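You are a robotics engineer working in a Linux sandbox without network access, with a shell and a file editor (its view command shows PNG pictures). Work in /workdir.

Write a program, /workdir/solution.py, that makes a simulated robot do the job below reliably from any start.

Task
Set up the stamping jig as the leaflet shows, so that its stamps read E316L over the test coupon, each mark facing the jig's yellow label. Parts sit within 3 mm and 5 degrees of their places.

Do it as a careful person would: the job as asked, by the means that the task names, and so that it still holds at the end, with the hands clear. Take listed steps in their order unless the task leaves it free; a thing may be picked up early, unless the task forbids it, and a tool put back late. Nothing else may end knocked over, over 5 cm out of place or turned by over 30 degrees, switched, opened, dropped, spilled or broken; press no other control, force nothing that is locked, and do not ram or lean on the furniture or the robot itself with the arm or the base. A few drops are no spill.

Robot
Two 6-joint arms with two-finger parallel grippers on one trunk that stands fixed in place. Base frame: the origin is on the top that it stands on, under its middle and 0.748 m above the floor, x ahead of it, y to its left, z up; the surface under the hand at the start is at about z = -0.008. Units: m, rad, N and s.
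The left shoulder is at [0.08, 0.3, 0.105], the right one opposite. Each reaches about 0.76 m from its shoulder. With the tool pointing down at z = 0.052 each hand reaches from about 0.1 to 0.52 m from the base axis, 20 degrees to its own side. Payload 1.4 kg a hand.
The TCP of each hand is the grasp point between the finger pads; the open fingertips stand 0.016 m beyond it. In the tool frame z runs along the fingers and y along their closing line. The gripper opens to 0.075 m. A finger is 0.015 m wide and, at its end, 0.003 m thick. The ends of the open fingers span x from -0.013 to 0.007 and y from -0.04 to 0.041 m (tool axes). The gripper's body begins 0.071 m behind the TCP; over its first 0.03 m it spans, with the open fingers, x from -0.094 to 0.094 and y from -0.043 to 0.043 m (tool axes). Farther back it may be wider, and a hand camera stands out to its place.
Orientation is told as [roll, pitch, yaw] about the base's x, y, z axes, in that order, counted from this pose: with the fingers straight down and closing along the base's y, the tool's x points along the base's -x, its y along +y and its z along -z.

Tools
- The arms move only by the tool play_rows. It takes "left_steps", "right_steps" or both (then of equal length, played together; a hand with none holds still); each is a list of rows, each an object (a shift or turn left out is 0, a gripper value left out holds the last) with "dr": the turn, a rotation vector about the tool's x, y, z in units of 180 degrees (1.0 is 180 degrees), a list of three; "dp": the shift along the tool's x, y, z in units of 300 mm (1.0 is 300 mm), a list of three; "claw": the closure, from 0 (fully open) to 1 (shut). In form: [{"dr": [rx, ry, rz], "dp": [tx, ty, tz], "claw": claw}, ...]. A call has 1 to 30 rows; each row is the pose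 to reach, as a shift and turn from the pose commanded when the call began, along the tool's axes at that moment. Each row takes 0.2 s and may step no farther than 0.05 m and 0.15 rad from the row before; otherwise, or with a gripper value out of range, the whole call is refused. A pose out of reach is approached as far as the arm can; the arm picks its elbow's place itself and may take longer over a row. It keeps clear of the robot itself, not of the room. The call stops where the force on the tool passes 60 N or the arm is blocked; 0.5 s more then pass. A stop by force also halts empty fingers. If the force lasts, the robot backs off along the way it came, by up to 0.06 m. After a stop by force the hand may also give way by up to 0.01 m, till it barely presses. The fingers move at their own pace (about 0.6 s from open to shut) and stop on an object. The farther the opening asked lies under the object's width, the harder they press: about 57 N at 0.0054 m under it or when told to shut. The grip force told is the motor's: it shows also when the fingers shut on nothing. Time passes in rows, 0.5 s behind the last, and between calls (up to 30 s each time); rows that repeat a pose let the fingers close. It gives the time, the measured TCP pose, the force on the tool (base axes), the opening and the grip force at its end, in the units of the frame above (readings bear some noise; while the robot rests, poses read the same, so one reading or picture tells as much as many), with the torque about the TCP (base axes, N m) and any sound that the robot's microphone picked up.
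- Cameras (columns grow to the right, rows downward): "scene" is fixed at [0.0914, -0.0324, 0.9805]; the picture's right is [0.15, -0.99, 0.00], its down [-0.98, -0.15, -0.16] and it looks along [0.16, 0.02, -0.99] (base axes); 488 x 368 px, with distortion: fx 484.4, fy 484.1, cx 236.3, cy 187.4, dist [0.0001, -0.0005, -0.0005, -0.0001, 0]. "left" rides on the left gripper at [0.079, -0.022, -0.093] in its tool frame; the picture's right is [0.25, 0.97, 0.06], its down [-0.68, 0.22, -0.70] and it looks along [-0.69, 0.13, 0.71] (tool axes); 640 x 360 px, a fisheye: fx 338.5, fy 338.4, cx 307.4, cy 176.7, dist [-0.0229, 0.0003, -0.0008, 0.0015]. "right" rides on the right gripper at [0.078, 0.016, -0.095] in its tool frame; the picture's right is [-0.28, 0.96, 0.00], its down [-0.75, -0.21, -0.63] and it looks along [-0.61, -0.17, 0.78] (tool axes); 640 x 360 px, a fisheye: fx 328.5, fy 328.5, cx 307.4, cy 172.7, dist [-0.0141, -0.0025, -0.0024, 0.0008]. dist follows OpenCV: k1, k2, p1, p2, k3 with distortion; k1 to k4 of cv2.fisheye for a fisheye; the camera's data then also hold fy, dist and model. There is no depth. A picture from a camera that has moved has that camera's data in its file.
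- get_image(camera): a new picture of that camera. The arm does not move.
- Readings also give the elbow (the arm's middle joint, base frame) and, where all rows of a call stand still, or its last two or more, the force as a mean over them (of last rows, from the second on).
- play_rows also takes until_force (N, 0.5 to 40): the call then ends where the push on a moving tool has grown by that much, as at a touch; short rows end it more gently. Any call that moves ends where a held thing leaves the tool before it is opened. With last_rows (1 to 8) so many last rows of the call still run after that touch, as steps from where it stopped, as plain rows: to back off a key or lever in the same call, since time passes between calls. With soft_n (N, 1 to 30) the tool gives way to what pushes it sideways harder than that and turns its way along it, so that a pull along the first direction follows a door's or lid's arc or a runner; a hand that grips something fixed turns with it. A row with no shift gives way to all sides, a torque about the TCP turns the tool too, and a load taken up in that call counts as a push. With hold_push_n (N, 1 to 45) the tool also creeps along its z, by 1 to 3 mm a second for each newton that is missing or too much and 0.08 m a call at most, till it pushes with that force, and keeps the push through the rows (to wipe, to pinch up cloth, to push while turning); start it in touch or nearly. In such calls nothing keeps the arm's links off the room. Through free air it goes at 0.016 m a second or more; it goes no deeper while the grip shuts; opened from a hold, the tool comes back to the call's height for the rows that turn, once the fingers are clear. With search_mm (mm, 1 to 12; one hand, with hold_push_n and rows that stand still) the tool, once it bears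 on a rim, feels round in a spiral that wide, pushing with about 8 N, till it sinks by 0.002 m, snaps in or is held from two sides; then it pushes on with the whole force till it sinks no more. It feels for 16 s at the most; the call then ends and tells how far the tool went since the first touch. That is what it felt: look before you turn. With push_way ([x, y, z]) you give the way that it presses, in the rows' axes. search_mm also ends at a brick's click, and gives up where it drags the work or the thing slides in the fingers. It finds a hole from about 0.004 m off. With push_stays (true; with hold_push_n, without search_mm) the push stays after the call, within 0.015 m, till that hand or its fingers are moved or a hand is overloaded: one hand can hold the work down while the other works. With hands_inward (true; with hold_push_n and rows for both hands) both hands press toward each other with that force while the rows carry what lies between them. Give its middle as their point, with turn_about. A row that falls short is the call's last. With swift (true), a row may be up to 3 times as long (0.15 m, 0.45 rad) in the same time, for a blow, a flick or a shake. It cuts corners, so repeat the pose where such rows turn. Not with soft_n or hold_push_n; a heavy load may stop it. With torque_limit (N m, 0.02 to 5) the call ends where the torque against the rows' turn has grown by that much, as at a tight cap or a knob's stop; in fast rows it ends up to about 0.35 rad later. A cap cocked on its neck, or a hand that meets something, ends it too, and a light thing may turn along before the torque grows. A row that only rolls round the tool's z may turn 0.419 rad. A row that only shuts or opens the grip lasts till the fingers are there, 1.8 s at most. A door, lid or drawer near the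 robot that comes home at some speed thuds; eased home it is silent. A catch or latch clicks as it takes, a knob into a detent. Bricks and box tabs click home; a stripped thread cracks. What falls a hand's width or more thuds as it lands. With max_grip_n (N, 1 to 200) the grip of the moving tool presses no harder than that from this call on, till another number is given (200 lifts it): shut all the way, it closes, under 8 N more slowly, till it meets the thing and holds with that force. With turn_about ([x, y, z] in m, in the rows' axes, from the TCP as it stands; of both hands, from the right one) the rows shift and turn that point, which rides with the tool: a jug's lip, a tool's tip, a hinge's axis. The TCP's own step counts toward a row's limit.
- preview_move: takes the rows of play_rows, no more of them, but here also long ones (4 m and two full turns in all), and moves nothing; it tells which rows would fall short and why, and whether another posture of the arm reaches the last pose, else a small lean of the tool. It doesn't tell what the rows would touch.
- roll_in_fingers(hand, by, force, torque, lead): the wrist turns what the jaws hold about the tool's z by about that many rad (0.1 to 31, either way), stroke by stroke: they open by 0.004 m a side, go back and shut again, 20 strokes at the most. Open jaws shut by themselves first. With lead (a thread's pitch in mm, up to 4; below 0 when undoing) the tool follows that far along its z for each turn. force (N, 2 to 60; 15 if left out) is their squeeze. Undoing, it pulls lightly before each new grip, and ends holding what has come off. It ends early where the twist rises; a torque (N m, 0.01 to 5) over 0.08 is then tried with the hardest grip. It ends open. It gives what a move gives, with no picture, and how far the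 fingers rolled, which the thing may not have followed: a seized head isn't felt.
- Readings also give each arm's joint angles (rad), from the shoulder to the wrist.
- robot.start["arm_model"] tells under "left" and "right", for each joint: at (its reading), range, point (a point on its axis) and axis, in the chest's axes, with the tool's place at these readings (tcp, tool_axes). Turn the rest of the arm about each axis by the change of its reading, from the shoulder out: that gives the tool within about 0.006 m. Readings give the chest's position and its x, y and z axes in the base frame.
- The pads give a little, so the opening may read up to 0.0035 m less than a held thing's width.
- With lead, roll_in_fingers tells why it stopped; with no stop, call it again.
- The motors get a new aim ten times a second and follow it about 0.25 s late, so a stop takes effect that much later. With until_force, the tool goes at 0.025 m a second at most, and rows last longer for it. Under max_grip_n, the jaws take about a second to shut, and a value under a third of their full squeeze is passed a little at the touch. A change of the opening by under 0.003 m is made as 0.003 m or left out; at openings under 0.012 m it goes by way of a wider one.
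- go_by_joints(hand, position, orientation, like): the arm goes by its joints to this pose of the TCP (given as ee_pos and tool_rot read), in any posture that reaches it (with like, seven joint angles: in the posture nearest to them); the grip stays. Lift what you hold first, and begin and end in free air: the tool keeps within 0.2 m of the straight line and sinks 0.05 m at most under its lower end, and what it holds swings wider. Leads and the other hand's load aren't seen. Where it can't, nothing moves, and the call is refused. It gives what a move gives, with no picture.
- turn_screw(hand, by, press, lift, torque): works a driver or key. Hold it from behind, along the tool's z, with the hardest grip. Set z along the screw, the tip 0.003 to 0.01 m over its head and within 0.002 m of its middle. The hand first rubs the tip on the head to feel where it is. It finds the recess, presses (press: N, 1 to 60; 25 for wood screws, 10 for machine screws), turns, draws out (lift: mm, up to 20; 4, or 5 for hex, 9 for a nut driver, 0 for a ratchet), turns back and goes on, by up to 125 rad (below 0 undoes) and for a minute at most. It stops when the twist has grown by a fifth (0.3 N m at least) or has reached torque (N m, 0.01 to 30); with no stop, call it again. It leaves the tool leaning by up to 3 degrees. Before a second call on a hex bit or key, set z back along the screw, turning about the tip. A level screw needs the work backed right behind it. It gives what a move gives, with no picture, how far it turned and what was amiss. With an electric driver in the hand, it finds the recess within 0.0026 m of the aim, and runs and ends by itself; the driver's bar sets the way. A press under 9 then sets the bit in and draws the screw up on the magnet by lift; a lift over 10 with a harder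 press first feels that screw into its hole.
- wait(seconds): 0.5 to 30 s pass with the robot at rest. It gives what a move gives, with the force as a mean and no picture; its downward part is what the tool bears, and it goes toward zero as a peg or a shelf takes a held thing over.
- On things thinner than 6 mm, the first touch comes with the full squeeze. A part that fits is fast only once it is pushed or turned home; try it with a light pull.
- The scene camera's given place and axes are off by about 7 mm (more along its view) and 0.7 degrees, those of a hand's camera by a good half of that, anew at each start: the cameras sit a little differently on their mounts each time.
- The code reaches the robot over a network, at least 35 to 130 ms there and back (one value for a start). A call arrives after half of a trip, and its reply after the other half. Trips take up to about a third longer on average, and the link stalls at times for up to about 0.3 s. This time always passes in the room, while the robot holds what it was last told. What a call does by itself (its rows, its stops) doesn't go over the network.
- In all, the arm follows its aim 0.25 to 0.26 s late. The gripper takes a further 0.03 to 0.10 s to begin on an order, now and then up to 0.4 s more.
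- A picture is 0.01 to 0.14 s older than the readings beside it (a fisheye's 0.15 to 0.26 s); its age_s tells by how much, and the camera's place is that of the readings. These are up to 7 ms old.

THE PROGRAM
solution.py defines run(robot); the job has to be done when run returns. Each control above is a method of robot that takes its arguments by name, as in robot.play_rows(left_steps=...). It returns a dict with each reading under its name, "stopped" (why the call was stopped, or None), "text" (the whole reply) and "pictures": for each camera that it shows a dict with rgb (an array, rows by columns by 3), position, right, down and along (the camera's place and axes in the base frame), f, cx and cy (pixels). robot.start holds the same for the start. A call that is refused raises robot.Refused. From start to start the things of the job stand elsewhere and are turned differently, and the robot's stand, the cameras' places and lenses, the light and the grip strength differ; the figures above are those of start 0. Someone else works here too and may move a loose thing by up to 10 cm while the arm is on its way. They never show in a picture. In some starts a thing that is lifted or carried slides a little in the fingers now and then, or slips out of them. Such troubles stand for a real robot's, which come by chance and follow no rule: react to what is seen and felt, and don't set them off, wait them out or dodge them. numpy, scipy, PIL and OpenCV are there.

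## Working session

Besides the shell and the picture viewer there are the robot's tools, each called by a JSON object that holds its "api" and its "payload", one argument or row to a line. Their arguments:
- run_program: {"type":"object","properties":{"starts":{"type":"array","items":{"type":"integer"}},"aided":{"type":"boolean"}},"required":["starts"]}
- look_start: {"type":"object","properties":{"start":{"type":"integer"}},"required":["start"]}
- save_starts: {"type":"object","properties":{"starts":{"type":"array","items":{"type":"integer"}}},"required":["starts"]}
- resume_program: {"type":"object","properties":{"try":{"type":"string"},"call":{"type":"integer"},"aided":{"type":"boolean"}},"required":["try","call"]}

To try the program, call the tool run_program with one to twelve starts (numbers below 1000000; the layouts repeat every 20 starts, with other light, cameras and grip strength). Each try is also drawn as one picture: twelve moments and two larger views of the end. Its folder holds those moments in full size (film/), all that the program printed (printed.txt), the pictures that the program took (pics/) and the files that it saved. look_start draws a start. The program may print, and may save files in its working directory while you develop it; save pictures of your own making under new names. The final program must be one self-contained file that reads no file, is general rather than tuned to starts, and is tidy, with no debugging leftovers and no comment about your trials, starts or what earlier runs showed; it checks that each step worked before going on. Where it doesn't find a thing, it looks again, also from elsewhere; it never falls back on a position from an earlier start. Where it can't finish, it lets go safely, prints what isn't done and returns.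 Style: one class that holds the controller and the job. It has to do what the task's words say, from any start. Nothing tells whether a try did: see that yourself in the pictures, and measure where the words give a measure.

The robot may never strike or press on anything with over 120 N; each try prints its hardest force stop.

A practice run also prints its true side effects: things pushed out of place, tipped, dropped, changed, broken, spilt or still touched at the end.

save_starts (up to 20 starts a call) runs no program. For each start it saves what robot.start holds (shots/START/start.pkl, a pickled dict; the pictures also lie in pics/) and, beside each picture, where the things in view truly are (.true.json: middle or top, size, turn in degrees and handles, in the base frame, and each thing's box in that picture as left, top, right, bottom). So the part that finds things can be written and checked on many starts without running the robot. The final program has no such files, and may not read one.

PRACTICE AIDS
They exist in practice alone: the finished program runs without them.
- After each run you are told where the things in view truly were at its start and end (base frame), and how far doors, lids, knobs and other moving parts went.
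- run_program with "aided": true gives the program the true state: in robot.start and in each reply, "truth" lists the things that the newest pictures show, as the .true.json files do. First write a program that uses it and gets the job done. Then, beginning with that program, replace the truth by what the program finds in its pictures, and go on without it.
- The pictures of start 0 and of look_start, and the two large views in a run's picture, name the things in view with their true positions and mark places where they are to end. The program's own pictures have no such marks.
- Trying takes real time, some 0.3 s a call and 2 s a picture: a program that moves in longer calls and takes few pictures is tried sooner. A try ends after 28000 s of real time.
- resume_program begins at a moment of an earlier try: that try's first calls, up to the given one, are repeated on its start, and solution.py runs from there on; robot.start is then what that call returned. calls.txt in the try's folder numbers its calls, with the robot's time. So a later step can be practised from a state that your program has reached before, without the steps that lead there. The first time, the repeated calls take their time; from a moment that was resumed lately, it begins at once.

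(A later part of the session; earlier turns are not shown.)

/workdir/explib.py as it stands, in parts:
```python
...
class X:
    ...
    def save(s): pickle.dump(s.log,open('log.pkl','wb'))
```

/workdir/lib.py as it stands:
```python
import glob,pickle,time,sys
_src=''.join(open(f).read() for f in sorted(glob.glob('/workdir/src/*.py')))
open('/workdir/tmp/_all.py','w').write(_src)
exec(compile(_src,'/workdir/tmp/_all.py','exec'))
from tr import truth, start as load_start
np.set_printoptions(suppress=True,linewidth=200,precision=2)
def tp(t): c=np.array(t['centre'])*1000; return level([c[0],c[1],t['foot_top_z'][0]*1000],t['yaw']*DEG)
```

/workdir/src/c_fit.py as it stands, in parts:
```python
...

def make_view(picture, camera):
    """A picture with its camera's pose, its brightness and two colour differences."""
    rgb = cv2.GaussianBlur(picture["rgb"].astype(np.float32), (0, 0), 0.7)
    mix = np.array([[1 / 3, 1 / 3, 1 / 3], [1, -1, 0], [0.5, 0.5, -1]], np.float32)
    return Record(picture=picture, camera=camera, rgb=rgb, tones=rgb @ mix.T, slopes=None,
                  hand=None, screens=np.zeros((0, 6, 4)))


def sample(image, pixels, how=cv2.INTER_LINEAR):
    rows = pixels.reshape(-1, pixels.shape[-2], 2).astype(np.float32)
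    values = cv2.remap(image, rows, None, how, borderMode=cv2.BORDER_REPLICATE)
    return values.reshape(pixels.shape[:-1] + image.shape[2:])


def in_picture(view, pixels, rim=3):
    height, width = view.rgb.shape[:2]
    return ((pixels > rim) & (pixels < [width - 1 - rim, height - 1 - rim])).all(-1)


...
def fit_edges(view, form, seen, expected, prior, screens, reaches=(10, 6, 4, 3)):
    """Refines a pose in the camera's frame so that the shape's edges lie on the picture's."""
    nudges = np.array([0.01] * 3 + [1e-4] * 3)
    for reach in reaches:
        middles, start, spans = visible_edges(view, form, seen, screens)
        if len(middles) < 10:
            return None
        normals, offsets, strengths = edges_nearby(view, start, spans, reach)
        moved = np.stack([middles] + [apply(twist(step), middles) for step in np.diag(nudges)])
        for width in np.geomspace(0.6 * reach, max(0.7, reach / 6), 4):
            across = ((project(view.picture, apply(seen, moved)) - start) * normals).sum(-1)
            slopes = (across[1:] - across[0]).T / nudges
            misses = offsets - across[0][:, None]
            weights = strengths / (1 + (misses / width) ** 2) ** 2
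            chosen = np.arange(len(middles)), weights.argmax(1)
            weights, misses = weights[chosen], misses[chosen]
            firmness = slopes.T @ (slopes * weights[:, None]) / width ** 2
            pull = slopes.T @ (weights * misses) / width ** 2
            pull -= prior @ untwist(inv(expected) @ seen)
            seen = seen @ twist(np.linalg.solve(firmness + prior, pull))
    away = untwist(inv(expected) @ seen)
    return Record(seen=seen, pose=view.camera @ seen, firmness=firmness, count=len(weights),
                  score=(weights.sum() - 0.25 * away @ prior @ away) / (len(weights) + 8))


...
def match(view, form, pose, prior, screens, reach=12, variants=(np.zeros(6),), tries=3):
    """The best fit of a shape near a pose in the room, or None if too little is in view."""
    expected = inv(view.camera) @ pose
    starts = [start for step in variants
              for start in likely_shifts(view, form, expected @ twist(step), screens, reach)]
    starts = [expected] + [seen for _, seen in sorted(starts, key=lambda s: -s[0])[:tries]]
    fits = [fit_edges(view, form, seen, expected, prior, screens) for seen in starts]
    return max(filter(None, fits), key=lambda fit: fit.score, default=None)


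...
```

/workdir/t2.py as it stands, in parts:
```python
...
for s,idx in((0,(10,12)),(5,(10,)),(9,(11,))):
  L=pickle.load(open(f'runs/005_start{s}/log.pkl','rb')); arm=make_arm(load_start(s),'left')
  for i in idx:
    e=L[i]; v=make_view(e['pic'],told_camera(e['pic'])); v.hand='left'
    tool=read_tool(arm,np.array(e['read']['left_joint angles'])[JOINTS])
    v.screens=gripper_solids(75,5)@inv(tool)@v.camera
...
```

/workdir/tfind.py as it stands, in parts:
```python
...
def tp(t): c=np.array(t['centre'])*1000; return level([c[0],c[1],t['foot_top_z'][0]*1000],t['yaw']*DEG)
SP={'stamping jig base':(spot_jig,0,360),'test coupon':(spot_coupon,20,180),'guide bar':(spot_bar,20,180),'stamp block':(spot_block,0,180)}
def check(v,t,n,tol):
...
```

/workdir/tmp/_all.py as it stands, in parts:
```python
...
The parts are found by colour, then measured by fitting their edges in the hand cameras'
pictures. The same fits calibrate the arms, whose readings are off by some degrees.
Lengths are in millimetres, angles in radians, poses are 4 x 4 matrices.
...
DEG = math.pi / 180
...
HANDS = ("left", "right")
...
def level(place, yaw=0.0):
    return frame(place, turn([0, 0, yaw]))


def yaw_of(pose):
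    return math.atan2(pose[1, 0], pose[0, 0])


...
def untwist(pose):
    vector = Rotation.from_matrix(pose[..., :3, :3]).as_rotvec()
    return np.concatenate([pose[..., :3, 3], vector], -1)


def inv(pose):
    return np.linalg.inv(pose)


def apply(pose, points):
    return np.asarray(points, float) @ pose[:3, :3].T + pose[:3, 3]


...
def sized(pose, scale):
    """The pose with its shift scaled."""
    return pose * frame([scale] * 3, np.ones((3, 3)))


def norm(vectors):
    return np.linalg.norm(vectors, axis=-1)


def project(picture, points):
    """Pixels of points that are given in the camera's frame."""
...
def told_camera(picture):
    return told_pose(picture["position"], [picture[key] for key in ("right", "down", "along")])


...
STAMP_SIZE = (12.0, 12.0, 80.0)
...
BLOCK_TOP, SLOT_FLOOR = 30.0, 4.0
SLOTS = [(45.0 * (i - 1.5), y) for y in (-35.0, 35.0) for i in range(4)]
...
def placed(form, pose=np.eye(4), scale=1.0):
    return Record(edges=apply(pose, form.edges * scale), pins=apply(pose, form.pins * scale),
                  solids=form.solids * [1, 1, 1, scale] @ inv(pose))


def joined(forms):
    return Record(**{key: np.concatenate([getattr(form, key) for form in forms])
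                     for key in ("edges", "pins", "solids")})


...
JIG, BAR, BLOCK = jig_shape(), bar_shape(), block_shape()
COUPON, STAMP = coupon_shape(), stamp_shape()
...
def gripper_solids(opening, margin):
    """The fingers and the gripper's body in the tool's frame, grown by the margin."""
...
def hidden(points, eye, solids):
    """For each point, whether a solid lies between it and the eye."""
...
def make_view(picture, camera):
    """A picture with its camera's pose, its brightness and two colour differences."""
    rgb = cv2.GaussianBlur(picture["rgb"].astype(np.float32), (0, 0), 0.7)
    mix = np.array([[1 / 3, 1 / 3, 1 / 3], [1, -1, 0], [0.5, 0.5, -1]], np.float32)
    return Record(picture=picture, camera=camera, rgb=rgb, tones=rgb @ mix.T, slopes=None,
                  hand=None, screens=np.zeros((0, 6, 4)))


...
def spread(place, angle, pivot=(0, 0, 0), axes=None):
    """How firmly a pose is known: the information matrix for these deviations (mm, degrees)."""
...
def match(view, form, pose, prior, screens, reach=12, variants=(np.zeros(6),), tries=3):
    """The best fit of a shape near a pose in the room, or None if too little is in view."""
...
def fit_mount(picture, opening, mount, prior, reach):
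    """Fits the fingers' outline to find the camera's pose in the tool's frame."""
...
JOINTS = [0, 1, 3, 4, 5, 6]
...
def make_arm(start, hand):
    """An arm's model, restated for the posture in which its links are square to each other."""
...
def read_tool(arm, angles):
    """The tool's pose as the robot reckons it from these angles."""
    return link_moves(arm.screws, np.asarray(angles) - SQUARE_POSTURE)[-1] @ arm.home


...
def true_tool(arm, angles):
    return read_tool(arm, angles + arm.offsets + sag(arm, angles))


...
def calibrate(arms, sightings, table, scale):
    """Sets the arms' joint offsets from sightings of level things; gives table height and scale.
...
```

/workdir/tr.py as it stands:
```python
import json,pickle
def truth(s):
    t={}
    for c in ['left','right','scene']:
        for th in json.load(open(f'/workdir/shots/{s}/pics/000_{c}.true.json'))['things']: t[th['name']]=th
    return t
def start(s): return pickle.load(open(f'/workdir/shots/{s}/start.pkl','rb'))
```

```bash
cd /workdir && cat > t3.py <<'EOF'
from lib import *
# sequential survey on the exploration logs; collects rectified stamp tops
tops=[]
for s in(0,2,5,9):
  d=load_start(s); t=truth(s); arms=[make_arm(d,h) for h in HANDS]
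  for arm in arms:
    p=d['pictures'][arm.hand]; told=inv(read_tool(arm,arm.angles))@told_camera(p)
    arm.mount=inv(fit_mount(p,75,told,spread((3.5,3.5,6),0.3,told[:3,3],told[:3,:3]),30).seen)
  table,scale,S=0,1,[]; last={}
  FULL=joined([BLOCK]+[placed(STAMP,level((x,y,SLOT_FLOOR))) for x,y in SLOTS])
  for e in pickle.load(open(f'runs/005_start{s}/log.pkl','rb')):
    if e['tag'] not in('stamping jig base','stamp block'): continue
    t0=time.time()
    arm=arms[HANDS.index(e['cam'])]; q=np.array(e['read'][arm.hand+'_joint angles'])[JOINTS]
    v=make_view(e['pic'],true_tool(arm,q)@arm.mount); v.hand=arm.hand; v.screens=gripper_solids(75,1.5)@arm.mount
    form,spot=(JIG,spot_jig) if 'jig' in e['tag'] else (FULL,spot_block)
    form=placed(form,scale=scale); fits=[]
    for c in spot(v,table,scale):
        eye=apply(inv(c.pose),v.camera[:3,3])
        var=[np.r_[eye*a,0,0,b*DEG] for a in(-.1,-.05,0,.05,.1) for b in(-8,-4,0,4,8)]
        fits.append(match(v,form,c.pose,spread(18,(3,3,8)),v.screens,36,var))
    fits=sorted(filter(None,fits),key=lambda f:-f.score)
    if not fits: print('none'); continue
    f=fits[0]; er=untwist(inv(tp(t[e['tag']]))@f.pose)
    if f.score>0.3:
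        S.append(Record(key=e['tag']+str(round(er[5]/math.pi)%2),arm=arm,angles=q,seen=sized(f.seen,1/scale),firmness=f.firmness,pose=f.pose))
        if 'block' in e['tag']: tops.append((s,v.picture,v.camera,v.screens,f.seen,scale,round(er[5]/math.pi)%2))
        table,scale=calibrate(arms,S,table,scale)
    print(s,arm.hand[0],e['tag'][-5:],np.array([x.score for x in fits]),er[:3].round(0),(er[3:]/DEG).round(1),round(table,1),round(scale,3),round(time.time()-t0,1))
  print('true',t['stamp block']['size'][0]/.19,t['stamp block']['foot_top_z'],[a.offsets/DEG for a in arms])
pickle.dump(tops,open('tmp/blocks.pkl','wb'))
EOF
python3 t3.py
```

```text
0 l  base [0.5  0.15 0.12 0.11] [-14.  -7. -13.] [-1.3  3.  -0.2] -4.1 0.958 0.6
0 l  base [0.46 0.22 0.12 0.12] [1. 4. 5.] [-0.1  0.1  0.9] -3.7 0.973 0.7
0 l  base [0.48 0.18 0.11 0.09] [-1.  5.  4.] [-0.4  0.7  2.8] -3.8 0.968 0.7
0 l  base [0.49 0.26 0.22 0.21] [1. 7. 3.] [-0.1 -0.   1.3] -5.3 0.971 0.6
0 l  base [0.5  0.35 0.13 0.1 ] [2. 9. 2.] [0.1 0.4 2. ] -5.1 0.966 0.6
0 l  base [0.37 0.32 0.26 0.07] [0. 8. 1.] [0.7 0.  1.3] -4.3 0.964 0.7
0 l  base [0.48 0.18 0.14 0.12] [-1.  7.  4.] [ 0.  -0.   0.9] -4.6 0.965 0.7
0 l  base [0.43 0.21 0.15 0.13] [-1.  8.  3.] [0.1 0.  0.7] -5.2 0.965 0.7
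0 l  base [0.47 0.29 0.18 0.17] [-0.  7.  3.] [-0.2 -0.1  1.2] -5.4 0.965 0.7
0 r block [0.37 0.37 0.29 0.19] [-49. -16.  -5.] [  -0.6   -3.4 -176.7] -6.1 0.965 1.0
0 r block [0.36 0.29 0.27 0.25] [-4.  6.  2.] [  -0.4    2.8 -176.6] -7.6 0.969 1.1
0 r block [0.35 0.29 0.26 0.09] [ 11. -24.   1.] [   0.3   -3.3 -174.4] -9.7 0.967 1.1
0 r block [0.38 0.28 0.27 0.26] [ 4. -8. -2.] [  -0.3   -0.4 -178.5] -9.6 0.968 1.1
0 r block [0.34 0.27 0.25 0.22] [  5. -10.  -0.] [   0.5   -1.  -178.1] -5.8 0.967 1.0
0 r block [0.35 0.3  0.18 0.14] [ 6. -6.  3.] [   0.7   -0.2 -179.1] -6.8 0.969 1.0
0 r block [0.38 0.34 0.32 0.27] [ 3. -7.  2.] [  -0.3   -0.1 -179.3] -6.8 0.969 1.0
0 r block [0.35 0.32 0.32 0.25] [ 3. -5. -1.] [   0.4    0.6 -179.9] -7.4 0.969 1.0
0 r  base [0.34 0.21 0.16 0.07] [-6. -1.  5.] [-0.5  0.9  1.1] -8.4 0.971 0.7
0 r  base [0.4  0.32 0.32 0.23] [-2.  0.  2.] [-0.   0.6  0.8] -8.9 0.972 0.7
0 r  base [0.44 0.23 0.12 0.1 ] [-3.  3.  0.] [-0.   0.5  0.5] -8.8 0.972 0.7
0 r  base [0.38 0.16 0.12 0.11] [-4.  6.  1.] [1.3 0.  1. ] -9.6 0.973 0.7
0 r  base [0.39 0.38 0.24 0.2 ] [-3.  6. -0.] [0.  0.3 0.5] -8.9 0.973 0.7
0 r  base [0.43 0.25 0.18 0.11] [-2.  5.  0.] [0.1 0.3 0.5] -8.2 0.973 0.7
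true 0.9631578947368421 [-0.008, 0.021] [array([ 0.62, -1.34,  0.23,  0.27,  2.95,  1.27]), array([ 0.08,  0.23, -1.7 ,  1.59,  1.74,  3.52])]
2 l  base [0.39 0.37 0.37 0.33] [ 16.   2. -11.] [ 2.6 -2.   1.1] -2.2 0.983 0.6
2 l  base [0.4  0.25 0.24 0.2 ] [ 4. -9.  4.] [0.1 0.5 1.8] -2.9 0.996 0.6
2 l  base [0.41 0.2  0.18 0.13] [  6. -13.   2.] [0.2 0.  0.3] -2.4 0.991 0.7
2 l  base [0.43 0.19 0.18 0.16] [  4. -13.   2.] [ 0.1 -0.3  0.4] -3.1 0.989 0.6
2 l  base [0.4  0.29 0.2  0.12] [  4. -10.   3.] [ 0.3  0.1 -0.1] -2.9 0.985 0.6
2 l  base [0.41 0.27 0.21 0.17] [  4. -13.   3.] [ 0.2 -0.1  1.5] -0.9 0.984 0.6
2 l  base [0.49 0.27 0.23 0.1 ] [  4. -12.   2.] [0.1 0.9 0.7] -2.3 0.987 0.6
2 l  base [0.5  0.2  0.19 0.16] [  4. -12.   2.] [-1.   0.   1.1] -2.5 0.986 0.6
2 l  base [0.41 0.28 0.28 0.21] [ 3. -9.  2.] [-1.   0.3  1.5] -2.0 0.984 0.6
2 r block [0.5  0.4  0.33 0.18] [ 3. -3. -6.] [ -1.3   0.1 176.5] -3.4 0.984 0.9
2 r block [0.47 0.42 0.34 0.12] [-2. -3.  2.] [  0.5  -0.1 176.2] -3.4 0.984 0.9
2 r block [0.48 0.37 0.34 0.13] [ 2. -6.  1.] [   0.1    0.  -179.3] -3.2 0.984 1.0
2 r block [0.5  0.49 0.4  0.23] [ 2. -4.  2.] [   0.1    0.  -179.8] -4.3 0.986 1.0
2 r block [0.46 0.37 0.34 0.11] [-1. -3.  2.] [  -0.2    0.7 -179.7] -5.1 0.986 1.0
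2 r block [0.44 0.37 0.28 0.11] [ 2. -6.  0.] [  -0.2    0.  -179.3] -5.3 0.986 1.0
2 r block [0.46 0.45 0.25 0.23] [46. -5. -0.] [  -0.2    0.2 -179.2] -5.5 0.987 1.0
2 r block [0.5  0.17 0.15 0.13] [ 5. -9. -1.] [   0.3   -0.4 -178.9] -5.7 0.987 0.9
2 r  base [0.54 0.19 0.14 0.08] [-1.  8.  4.] [-0.2 -0.3  0.4] -5.9 0.986 0.6
2 r  base [0.49 0.28 0.27 0.21] [-3. -3.  2.] [ 0.5 -0.1 -1. ] -6.1 0.985 0.7
2 r  base [0.51 0.23 0.19 0.16] [-2. -4.  0.] [ 0.7 -0.1 -0.9] -6.0 0.985 0.7
2 r  base [0.51 0.34 0.24 0.19] [-2. -4. -1.] [ 0.8 -0.1 -0.8] -5.9 0.985 0.7
2 r  base [0.47 0.29 0.23 0.16] [-1. -3.  0.] [ 0.2 -0.1 -0.4] -6.1 0.984 0.7
2 r  base [0.45 0.24 0.22 0.17] [-1. -3. -0.] [ 0.4  0.2 -0.8] -6.1 0.984 0.7
true 0.9789473684210526 [-0.005, 0.024] [array([ 1.44, -0.69, -0.58, -1.7 ,  1.15, -0.25]), array([-1.  ,  0.1 , -1.21,  0.63, -0.53, -4.59])]
5 l  base [0.38 0.21 0.18 0.17] [ 7.  5. 10.] [ 0.1 -2.  -8. ] 2.4 1.019 0.6
5 l  base [0.38 0.21 0.12 0.08] [-7.  4.  2.] [ 0.5  0.2 -7.1] 1.0 1.063 0.7
5 l  base [0.42 0.17 0.13 0.09] [-3. -4.  2.] [ 0.4  0.7 -3.9] -2.3 1.072 0.6
5 l  base [0.42 0.22 0.19 0.17] [ 1. -5. -3.] [ 0.3 -0.4 -1.5] -2.2 1.064 0.7
5 l  base [0.39 0.26 0.14 0.07] [-2. -6. -2.] [-0.1  0.1 -1.6] -4.0 1.069 0.7
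5 l  base [0.39 0.24 0.21 0.2 ] [ 0. -4. -4.] [ 0.7  0.1 -0.5] -4.7 1.067 0.7
5 l  base [0.43 0.15 0.08 0.08] [-2. -6. -4.] [ 0.6 -0.1 -1.1] -4.0 1.068 0.6
5 l  base [0.4  0.2  0.15 0.1 ] [-1. -5. -4.] [ 0.2  0.3 -0.5] -5.0 1.07 0.6
5 l  base [0.42 0.23 0.19 0.18] [-1. -5. -4.] [ 0.2 -0.3 -0.7] -3.6 1.07 0.6
5 r block [0.41 0.39 0.27 0.22] [ -0. -13.  -9.] [  2.2   5.5 179.7] -3.0 1.07 1.0
5 r block [0.5  0.36 0.29 0.12] [ 8.  7. -4.] [   0.1    0.2 -179.6] -3.8 1.07 1.0
5 r block [0.44 0.42 0.42 0.13] [ 8.  8. -4.] [ -0.7   0.3 179.8] -3.9 1.069 0.9
5 r block [0.5  0.49 0.3  0.13] [  5. -64.  -4.] [  0.5  -0.4 179.1] -5.6 1.07 0.9
5 r block [0.17 0.14 0.13 0.13] [-39.   6.  -8.] [   0.6    0.9 -174.6] -5.6 1.07 0.9
5 r block [0.5  0.43 0.35 0.27] [ 6. 12. -5.] [  0.4  -0.2 179.1] -3.9 1.067 1.0
5 r block [0.49 0.4  0.35 0.15] [ 4. 10. -4.] [  0.3  -0.6 179.6] -3.1 1.069 1.0
5 r block [0.5  0.41 0.34 0.34] [ 6.  8. -4.] [  0.7   0.4 179.8] -2.8 1.069 1.0
5 r  base [0.46 0.19 0.17 0.16] [ 9. -4. -1.] [-0.   0.2 -0.9] -2.1 1.068 0.7
5 r  base [0.45 0.19 0.17 0.16] [ 5.  0. -0.] [0.9 0.4 0.4] -1.8 1.069 0.7
5 r  base [0.49 0.17 0.16 0.15] [ 7. -3. -0.] [-0.4  0.3  0.1] -1.7 1.071 0.6
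5 r  base [0.52 0.17 0.14 0.14] [ 6. -0. -1.] [0.3 0.3 0.5] -1.5 1.071 0.7
5 r  base [0.48 0.17 0.15 0.08] [5. 0. 0.] [-0.7  0.   0.6] -1.2 1.071 0.6
5 r  base [0.41 0.2  0.17 0.11] [ 7.  2. -1.] [ 0.8 -0.1  0.4] -1.1 1.07 0.6
true 1.063157894736842 [0.0, 0.032] [array([-1.91, -0.98,  0.35, -0.26, -0.53,  7.09]), array([ 0.88,  0.35, -1.8 , -1.15,  2.5 , -0.69])]
9 l  base [0.42 0.31 0.17 0.17] [  6.  -1. -14.] [ 0.9 -1.3  2.7] -4.6 0.959 0.7
9 l  base [0.51 0.23 0.21 0.19] [ 5. -3.  2.] [ 0.5 -0.1  2.4] -2.6 0.954 0.7
9 l  base [0.46 0.43 0.2  0.19] [ 4. -8.  4.] [-0.4 -0.1  1.2] -5.1 0.967 0.7
9 l  base [0.52 0.23 0.22 0.2 ] [ 6. -7.  1.] [-0.4  0.2  1.1] -3.7 0.968 0.7
9 l  base [0.51 0.21 0.2  0.16] [ 9. -6.  0.] [-0.5  0.1  0.1] -3.6 0.966 0.7
9 l  base [0.44 0.23 0.16 0.15] [ 6. -7.  2.] [-0.4 -0.1  0.9] -3.1 0.967 0.7
9 l  base [0.52 0.3  0.2  0.11] [ 7. -5.  3.] [-0.  -0.1  0.4] -1.9 0.967 0.7
9 l  base [0.5  0.25 0.25 0.13] [ 7. -5.  6.] [-0.3  0.5  0.7] -2.6 0.967 0.7
9 l  base [0.51 0.16 0.14 0.12] [ 6. -5.  3.] [-0.1 -0.2  1. ] -2.1 0.967 0.7
9 r block [0.39 0.31 0.3  0.25] [ 4. -8. -6.] [ -0.7   1.3 176.7] -3.4 0.967 1.1
9 r block [0.35 0.25 0.21 0.21] [-1. -7.  2.] [  1.5   0.5 176.7] -4.9 0.969 1.1
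9 r block [0.38 0.37 0.28 0.27] [1. 3. 1.] [ -0.1  -0.1 179.7] -4.3 0.968 1.1
9 r block [0.36 0.3  0.27 0.17] [2. 2. 3.] [  -0.     0.3 -180. ] -3.8 0.969 1.1
9 r block [0.41 0.39 0.32 0.21] [ 3. -2.  2.] [  -0.7   -0.2 -179.9] -4.1 0.969 1.1
9 r block [0.34 0.23 0.18 0.14] [49. -2.  2.] [ -0.1  -0.2 179.3] -3.4 0.969 1.1
9 r block [0.41 0.34 0.28 0.17] [ 5. -2.  3.] [ -0.4   0.2 178.3] -3.6 0.969 1.1
9 r block [0.39 0.31 0.27 0.13] [ 5. -1.  2.] [  0.5  -0.2 178.4] -2.7 0.969 1.0
9 r  base [0.42 0.24 0.2  0.12] [3. 3. 5.] [ 0.1 -0.3 -1.1] -2.5 0.969 0.7
9 r  base [0.4  0.21 0.14 0.13] [ 6. -1.  4.] [-0.6 -0.4 -0.3] -3.1 0.968 0.7
9 r  base [0.14 0.14 0.14 0.11] [-199.  -76.    9.] [ -0.4   0.  -90.1] -3.1 0.968 0.7
9 r  base [0.44 0.32 0.25 0.15] [ 8. -2.  4.] [-0.3 -0.4  0.1] -3.3 0.968 0.7
9 r  base [0.22 0.22 0.2  0.19] [-252.   65.   -0.] [ -2.3  -0.9 -69.8] -3.3 0.968 0.7
9 r  base [0.44 0.28 0.21 0.17] [ 6. -1.  3.] [-0.4 -0.2  0.1] -3.9 0.968 0.8
true 0.9578947368421052 [-0.006, 0.023] [array([ 0.38, -1.23, -0.21,  0.66,  1.  , -1.95]), array([ 1.14, -0.22, -1.83,  1.4 ,  0.86, -2.89])]
```

```bash
cd /workdir && python3 - <<'EOF'
p='/workdir/src/c_fit.py'; s=open(p).read()
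s=s.replace('''    return Record(seen=seen, pose=view.camera @ seen, firmness=firmness, count=len(weights),
                  score=(weights.sum() - 0.25 * away @ prior @ away) / (len(weights) + 8))
''','''    support = weights.sum() - 0.25 * away @ prior @ away
    return Record(seen=seen, pose=view.camera @ seen, firmness=firmness,
                  score=support / (len(weights) + 8), merit=support - CHANCE * len(weights))


def best_of(fits):
    return max(filter(None, fits), key=lambda fit: fit.merit, default=None)
''')
s=s.replace('''    fits = [fit_edges(view, form, seen, expected, prior, screens) for seen in starts]
    return max(filter(None, fits), key=lambda fit: fit.score, default=None)
''','''    return best_of(fit_edges(view, form, seen, expected, prior, screens) for seen in starts)
''')
s=s.replace('''def make_view(''','''CHANCE = 0.22   # the score that a shape gets from clutter alone


def make_view(''')
open(p,'w').write(s)
EOF
sed -i 's/key=lambda f:-f.score/key=lambda f:-f.merit/' t3.py && python3 t3.py | grep block | awk '{print}' | cut -c1-60 | tr '\n' '|' | sed 's/ r block//g'; cat > t4.py <<'EOF'
from lib import *
rows=[]; data=[]
names=['red','blue','yellow','green','white','orange','pink','purple']
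for s,pic,cam,scr,seen,scale,flip in pickle.load(open('tmp/blocks.pkl','rb')):
    t=truth(s); v=make_view(pic,cam); B=cam@seen@level((0,0,0),flip*math.pi); sc=t['stamp block']['size'][0]/.19
    P={}
    for n in names:
        rel=inv(tp(t['stamp block']))@tp(t[n+' stamp']); k=np.argmin(norm(np.array(SLOTS)-rel[:2,3]/sc))
        P[n]=B@level(np.r_[SLOTS[k],4]*scale,yaw_of(rel))
    row=[]
    for n in names:
        others=np.concatenate([scr,placed(BLOCK,inv(cam)@B,scale).solids]+[placed(STAMP,inv(cam)@P[m],scale).solids for m in names if m!=n])
        f=match(v,placed(STAMP,scale=scale),P[n],spread((1.5,1.5,.7),(1,1,5)),others,8)
        tile=np.zeros((48*3,48,3))
        if f and f.score>0.25:
            top=np.array([[0,0,80*scale]]); 
            if in_picture(v,project(pic,apply(f.seen,top)),12)[0] and not hidden(apply(f.seen,top),np.zeros(3),others)[0]:
                g=np.linspace(-7.8,7.8,48); X,Y=np.meshgrid(g,-g)
                tile[:48]=sample(pic['rgb'],project(pic,apply(f.seen,np.dstack([X,Y,X*0+79.7])*scale)),cv2.INTER_CUBIC)
                if inv(f.seen)[1,3]<-30:
                    X,Z=np.meshgrid(g,np.linspace(81,50,96)); tile[48:]=sample(pic['rgb'],project(pic,apply(f.seen,np.dstack([X,X*0-5.9,Z])*scale)),cv2.INTER_CUBIC)
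                data.append((s,n,pic,f.seen,scale,others,f.score))
        row.append(tile)
    rows.append(row)
pickle.dump(data,open('tmp/tops.pkl','wb'))
R=np.array(rows)
mean=[np.vstack([R[:,i,:48][R[:,i,:48].sum((1,2,3))>0].mean(0),R[:,i,48:][R[:,i,48:].sum((1,2,3))>0].mean(0)]) for i in range(8)]
a=cv2.resize(np.hstack(mean),None,fx=4,fy=4,interpolation=cv2.INTER_CUBIC)[:430]
b=np.vstack([np.hstack(list(R[:,i,:48])+[np.zeros((48,48,3))]*32)[:,:1536] for i in range(8)])
cv2.imwrite('tmp/a.png',np.clip(np.vstack([a,b]),0,255)[...,::-1].astype(np.uint8)); print(len(data),np.percentile([d[-1] for d in data],[5,50,95]))
np.save('tmp/meantops.npy',np.array(mean))
EOF
python3 t4.py
```

```text
0 [0.37 0.37 0.29 0.19] [ -6. -13.  -6.] [  -0.8   -|0 [0.36 0.29 0.28 0.25] [-3.  7.  2.] [  -0.2    3. |0 [0.35 0.29 0.26 0.09] [ 1. -5.  1.] [  -0.4   -0.2|0 [0.38 0.28 0.27 0.26] [ 3. -5.  2.] [  -0.2   -0.3|0 [0.34 0.27 0.25 0.22] [ 3. -7.  3.] [   0.7   -0.5|0 [0.35 0.3  0.19 0.15] [ 6. -4.  4.] [   0.8   -0.1|0 [0.38 0.34 0.27 0.32] [ 3. -6.  2.] [  -0.2   -0. |0 [0.35 0.32 0.32 0.25] [ 3. -5. -0.] [   0.5    0.5|2 [0.5  0.4  0.33 0.18] [ 3. -3. -6.] [ -1.3   0.1 1|2 [0.47 0.34 0.42 0.1 ] [-2. -3.  2.] [  0.5  -0.1 1|2 [0.48 0.37 0.34 0.13] [ 2. -6.  1.] [   0.1    0. |2 [0.5  0.4  0.49 0.23] [ 2. -4.  2.] [   0.1    0. |2 [0.46 0.37 0.34 0.11] [-1. -3.  2.] [  -0.2    0.7|2 [0.44 0.37 0.28 0.11] [ 2. -6.  0.] [  -0.2    0. |2 [0.45 0.46 0.25 0.23] [ 1. -6. -0.] [  -0.2    0.2|2 [0.51 0.31 0.17 0.13] [ 2. -5. -1.] [   0.2   -0.2|5 [0.41 0.39 0.27 0.22] [ -0. -13.  -9.] [  2.2   5.|5 [0.5  0.36 0.29 0.12] [ 8.  7. -4.] [   0.1    0.2|5 [0.44 0.42 0.42 0.13] [ 8.  8. -4.] [ -0.7   0.3 1|5 [0.49 0.5  0.3  0.13] [ 6. 11. -3.] [  0.5  -0.3 1|5 [0.18 0.13 0.13 0.13] [-37.   4.  -6.]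 [   0.9    |5 [0.5  0.43 0.35 0.27] [ 7. 10. -3.] [  0.2  -0.1 1|5 [0.48 0.4  0.35 0.15] [ 5. 10. -2.] [  0.2  -0.6 1|5 [0.5  0.41 0.34 0.35] [ 6.  8. -3.] [  0.7   0.4 1|9 [0.39 0.31 0.3  0.25] [ 4. -8. -6.] [ -0.7   1.3 1|9 [0.35 0.25 0.21 0.21] [-1. -7.  2.] [  1.5   0.5 1|9 [0.38 0.37 0.27 0.28] [1. 3. 1.] [ -0.1  -0.1 179.|9 [0.36 0.3  0.27 0.17] [2. 2. 3.] [  -0.     0.2 -1|9 [0.41 0.39 0.32 0.21] [ 3. -2.  2.] [  -0.7   -0.2|9 [0.34 0.22 0.18 0.14] [49. -2.  2.] [ -0.1  -0.2 1|9 [0.41 0.34 0.28 0.18] [ 5. -2.  3.] [ -0.4   0.2 1|9 [0.39 0.31 0.27 0.13] [ 5. -1.  2.] [  0.5  -0.2 1|205 [0.28 0.4  0.54]
```

View /workdir/tmp/a.png

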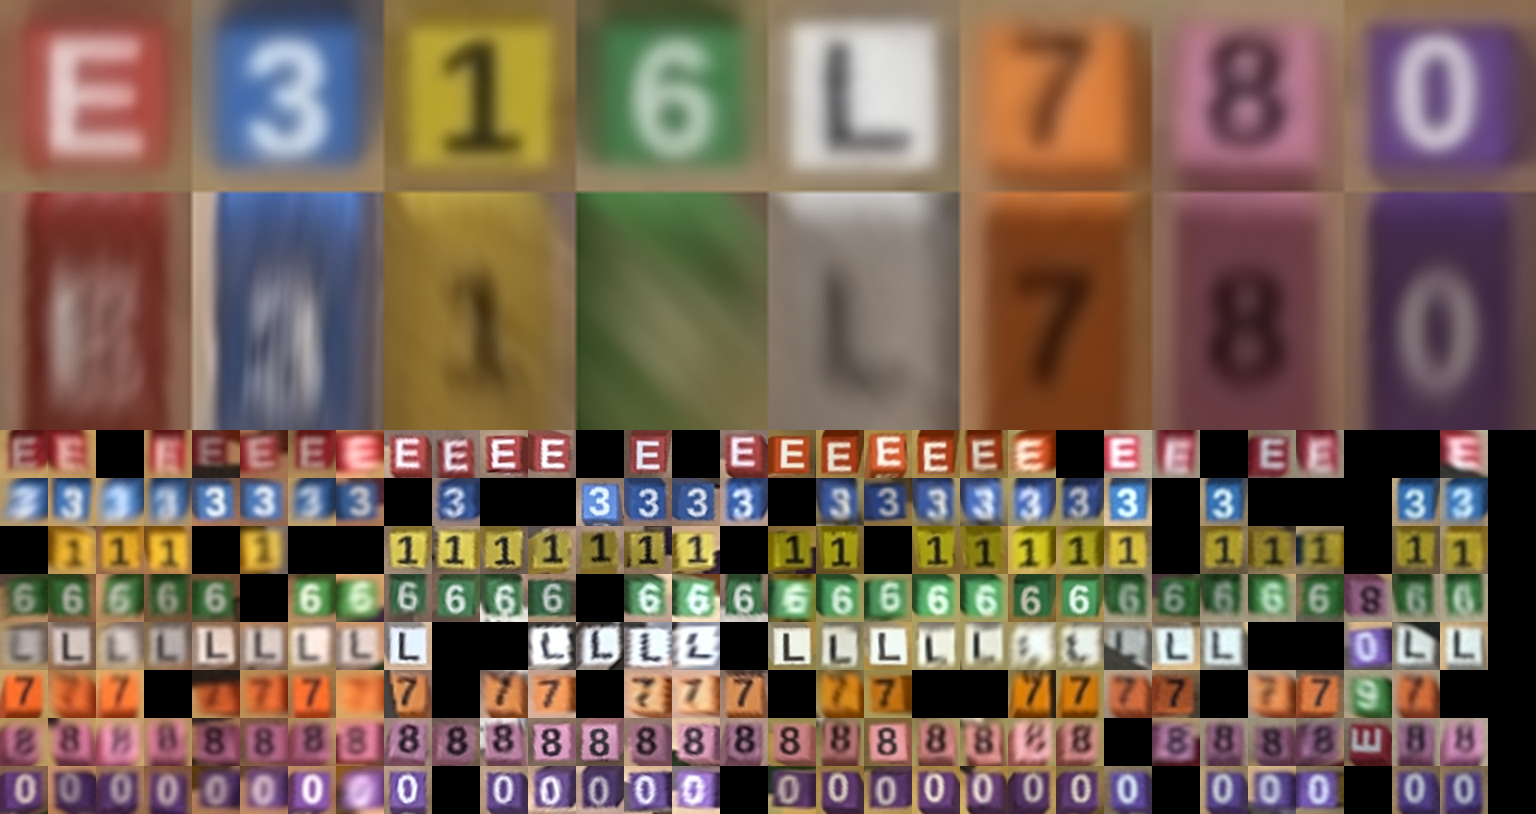

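```bash
cd /workdir && cat > src/e_marks.py <<'EOF'
# ---------------------------------------------------------------- reading the stamps

TEXT = "E316L"
# For each mark: the stamp's paint, light (1) or dark (-1) ink, and the pen's way on the top face.
MARKS = {
    "E": ((175, 70, 65), 1, [(3, 4), (-2.7, 4), (-2.7, 0), (2.5, 0), (-2.7, 0), (-2.7, -4),
                             (3.2, -4)]),
    "3": ((70, 110, 175), 1, [(-2.4, 2.7), (-1.2, 4), (1.2, 4), (2.3, 2.3), (1.5, 0.7), (-0.3, 0.1),
                              (1.7, -0.5), (2.5, -2.2), (1.4, -4), (-1.3, -4), (-2.5, -2.6)]),
    "1": ((185, 165, 50), -1, [(-2.3, 2.5), (0.4, 4.1), (0.4, -4.1), (-2.4, -4.1), (2.7, -4.1)]),
    "6": ((75, 135, 80), 1, [(2.2, 3), (1.1, 4.1), (-1.1, 3.8), (-2.4, 1.3), (-2.4, -2), (-1.1, -4),
                             (1.3, -4), (2.5, -1.8), (1.6, 0.4), (-0.4, 0.6), (-2.3, -0.8)]),
    "L": ((215, 215, 210), -1, [(-2.4, 4), (-2.4, -4), (2.9, -4)]),
    "7": ((220, 130, 65), -1, [(-2.6, 4.1), (2.6, 4.1), (0.4, 0.4), (-0.5, -2), (-0.7, -4)]),
    "8": ((190, 125, 145), -1, [(0, 0.1), (-2.2, 1.5), (-1.8, 3.6), (0, 4.2), (1.8, 3.6), (2.2, 1.5),
                                (0, 0.1), (-2.4, -1.2), (-2, -3.5), (0, -4.2), (2, -3.5),
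                                (2.4, -1.2), (0, 0.1)]),
    "0": ((105, 70, 135), 1, [(0, 4.2), (1.7, 3.3), (2.4, 0), (1.7, -3.3), (0, -4.2), (-1.7, -3.3),
                              (-2.4, 0), (-1.7, 3.3), (0, 4.2)]),
}


def draw_mark(ink, stroke):
    """A mark as seen from above, three pixels to the millimetre."""
    canvas = np.zeros((124, 124), np.float32)
    cv2.polylines(canvas, [np.int32(np.array(stroke) * [12, -12] + 62)], False, ink, 19)
    return cv2.resize(cv2.GaussianBlur(canvas, (0, 0), 5), (31, 31), interpolation=cv2.INTER_AREA)


def tint(rgb):
    logs = np.log(np.asarray(rgb, float) + 10)
    return logs - logs.mean()


def read_mark(view, seen, scale):
    """How well a stamp's top matches each mark (rows) in each quarter turn (columns)."""
    x, y = np.meshgrid(np.arange(-19, 20) / 3, np.arange(19, -20, -1) / 3)
    top = np.dstack([x, y, np.full(x.shape, STAMP_SIZE[2] - 0.3)]) * scale
    face = sample(view.picture["rgb"], project(view.picture, apply(seen, top)), cv2.INTER_CUBIC)
    grey, inner = face.mean(2, dtype=np.float32), face[5:-5, 5:-5].reshape(-1, 3)
    scores = []
    for paint, ink, stroke in MARKS.values():
        painted = inner[np.argsort(ink * inner.mean(1))[:len(inner) // 3]]
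        off_colour = norm(tint(np.median(painted, 0)) - tint(paint))
        mark = draw_mark(ink, stroke)
        scores.append([cv2.matchTemplate(grey, np.rot90(mark, quarter).copy(),
                                         cv2.TM_CCOEFF_NORMED).max() - 0.3 * off_colour
                       for quarter in range(4)])
    return np.array(scores)


EOF
cat > t5.py <<'EOF'
from lib import *
names=['red','blue','yellow','green','white','orange','pink','purple']
R={n:[] for n in names}
for s,n,pic,seen,scale,others,score in pickle.load(open('tmp/tops.pkl','rb')):
    S=read_mark(Record(picture=pic),seen,scale); i=names.index(n)
    area=cv2.contourArea(project(pic,apply(seen,np.array([(-6,-6,80),(6,-6,80),(6,6,80),(-6,6,80)])*scale)).astype(np.float32))
    R[n].append((S[i,0],S[i,0]-S[i,1:].max(),S[i,0]-np.delete(S,i,0).max(),area))
for n in names:
    r=np.array(R[n]); r=r[r[:,2]>-0.3]
    print(n,len(R[n]),len(r),'score',np.percentile(r[:,0],[0,10,50]),'turn',np.percentile(r[:,1],[0,10,50]),'id',np.percentile(r[:,2],[0,10,50]),'area',np.percentile(r[:,3],[0,50,100]).round(), 'big',r[r[:,3]>300,1].min().round(2))
EOF
python3 t5.py
```

```text
red 24 24 score [0.6  0.7  0.82] turn [0.04 0.29 0.35] id [0.19 0.21 0.38] area [122. 288. 888.] big 0.33
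blue 23 23 score [0.63 0.75 0.9 ] turn [0.16 0.24 0.29] id [0.09 0.18 0.31] area [ 98. 232. 615.] big 0.28
yellow 23 23 score [0.81 0.81 0.85] turn [0.08 0.16 0.2 ] id [0.21 0.24 0.33] area [141. 345. 558.] big 0.16
green 29 28 score [0.8  0.85 0.91] turn [0.1  0.12 0.15] id [0.27 0.28 0.31] area [164. 252. 505.] big 0.13
white 26 25 score [0.66 0.79 0.92] turn [0.38 0.49 0.64] id [0.16 0.39 0.51] area [ 96. 230. 723.] big 0.54
orange 23 22 score [0.62 0.7  0.8 ] turn [0.11 0.13 0.29] id [0.19 0.21 0.29] area [ 85. 188. 438.] big 0.22
pink 30 29 score [0.81 0.84 0.88] turn [0.01 0.01 0.03] id [0.31 0.35 0.44] area [125. 225. 590.] big 0.02
purple 27 27 score [0.7  0.85 0.93] turn [-0. -0. -0.] id [0.14 0.26 0.34] area [117. 307. 485.] big -0.0
```

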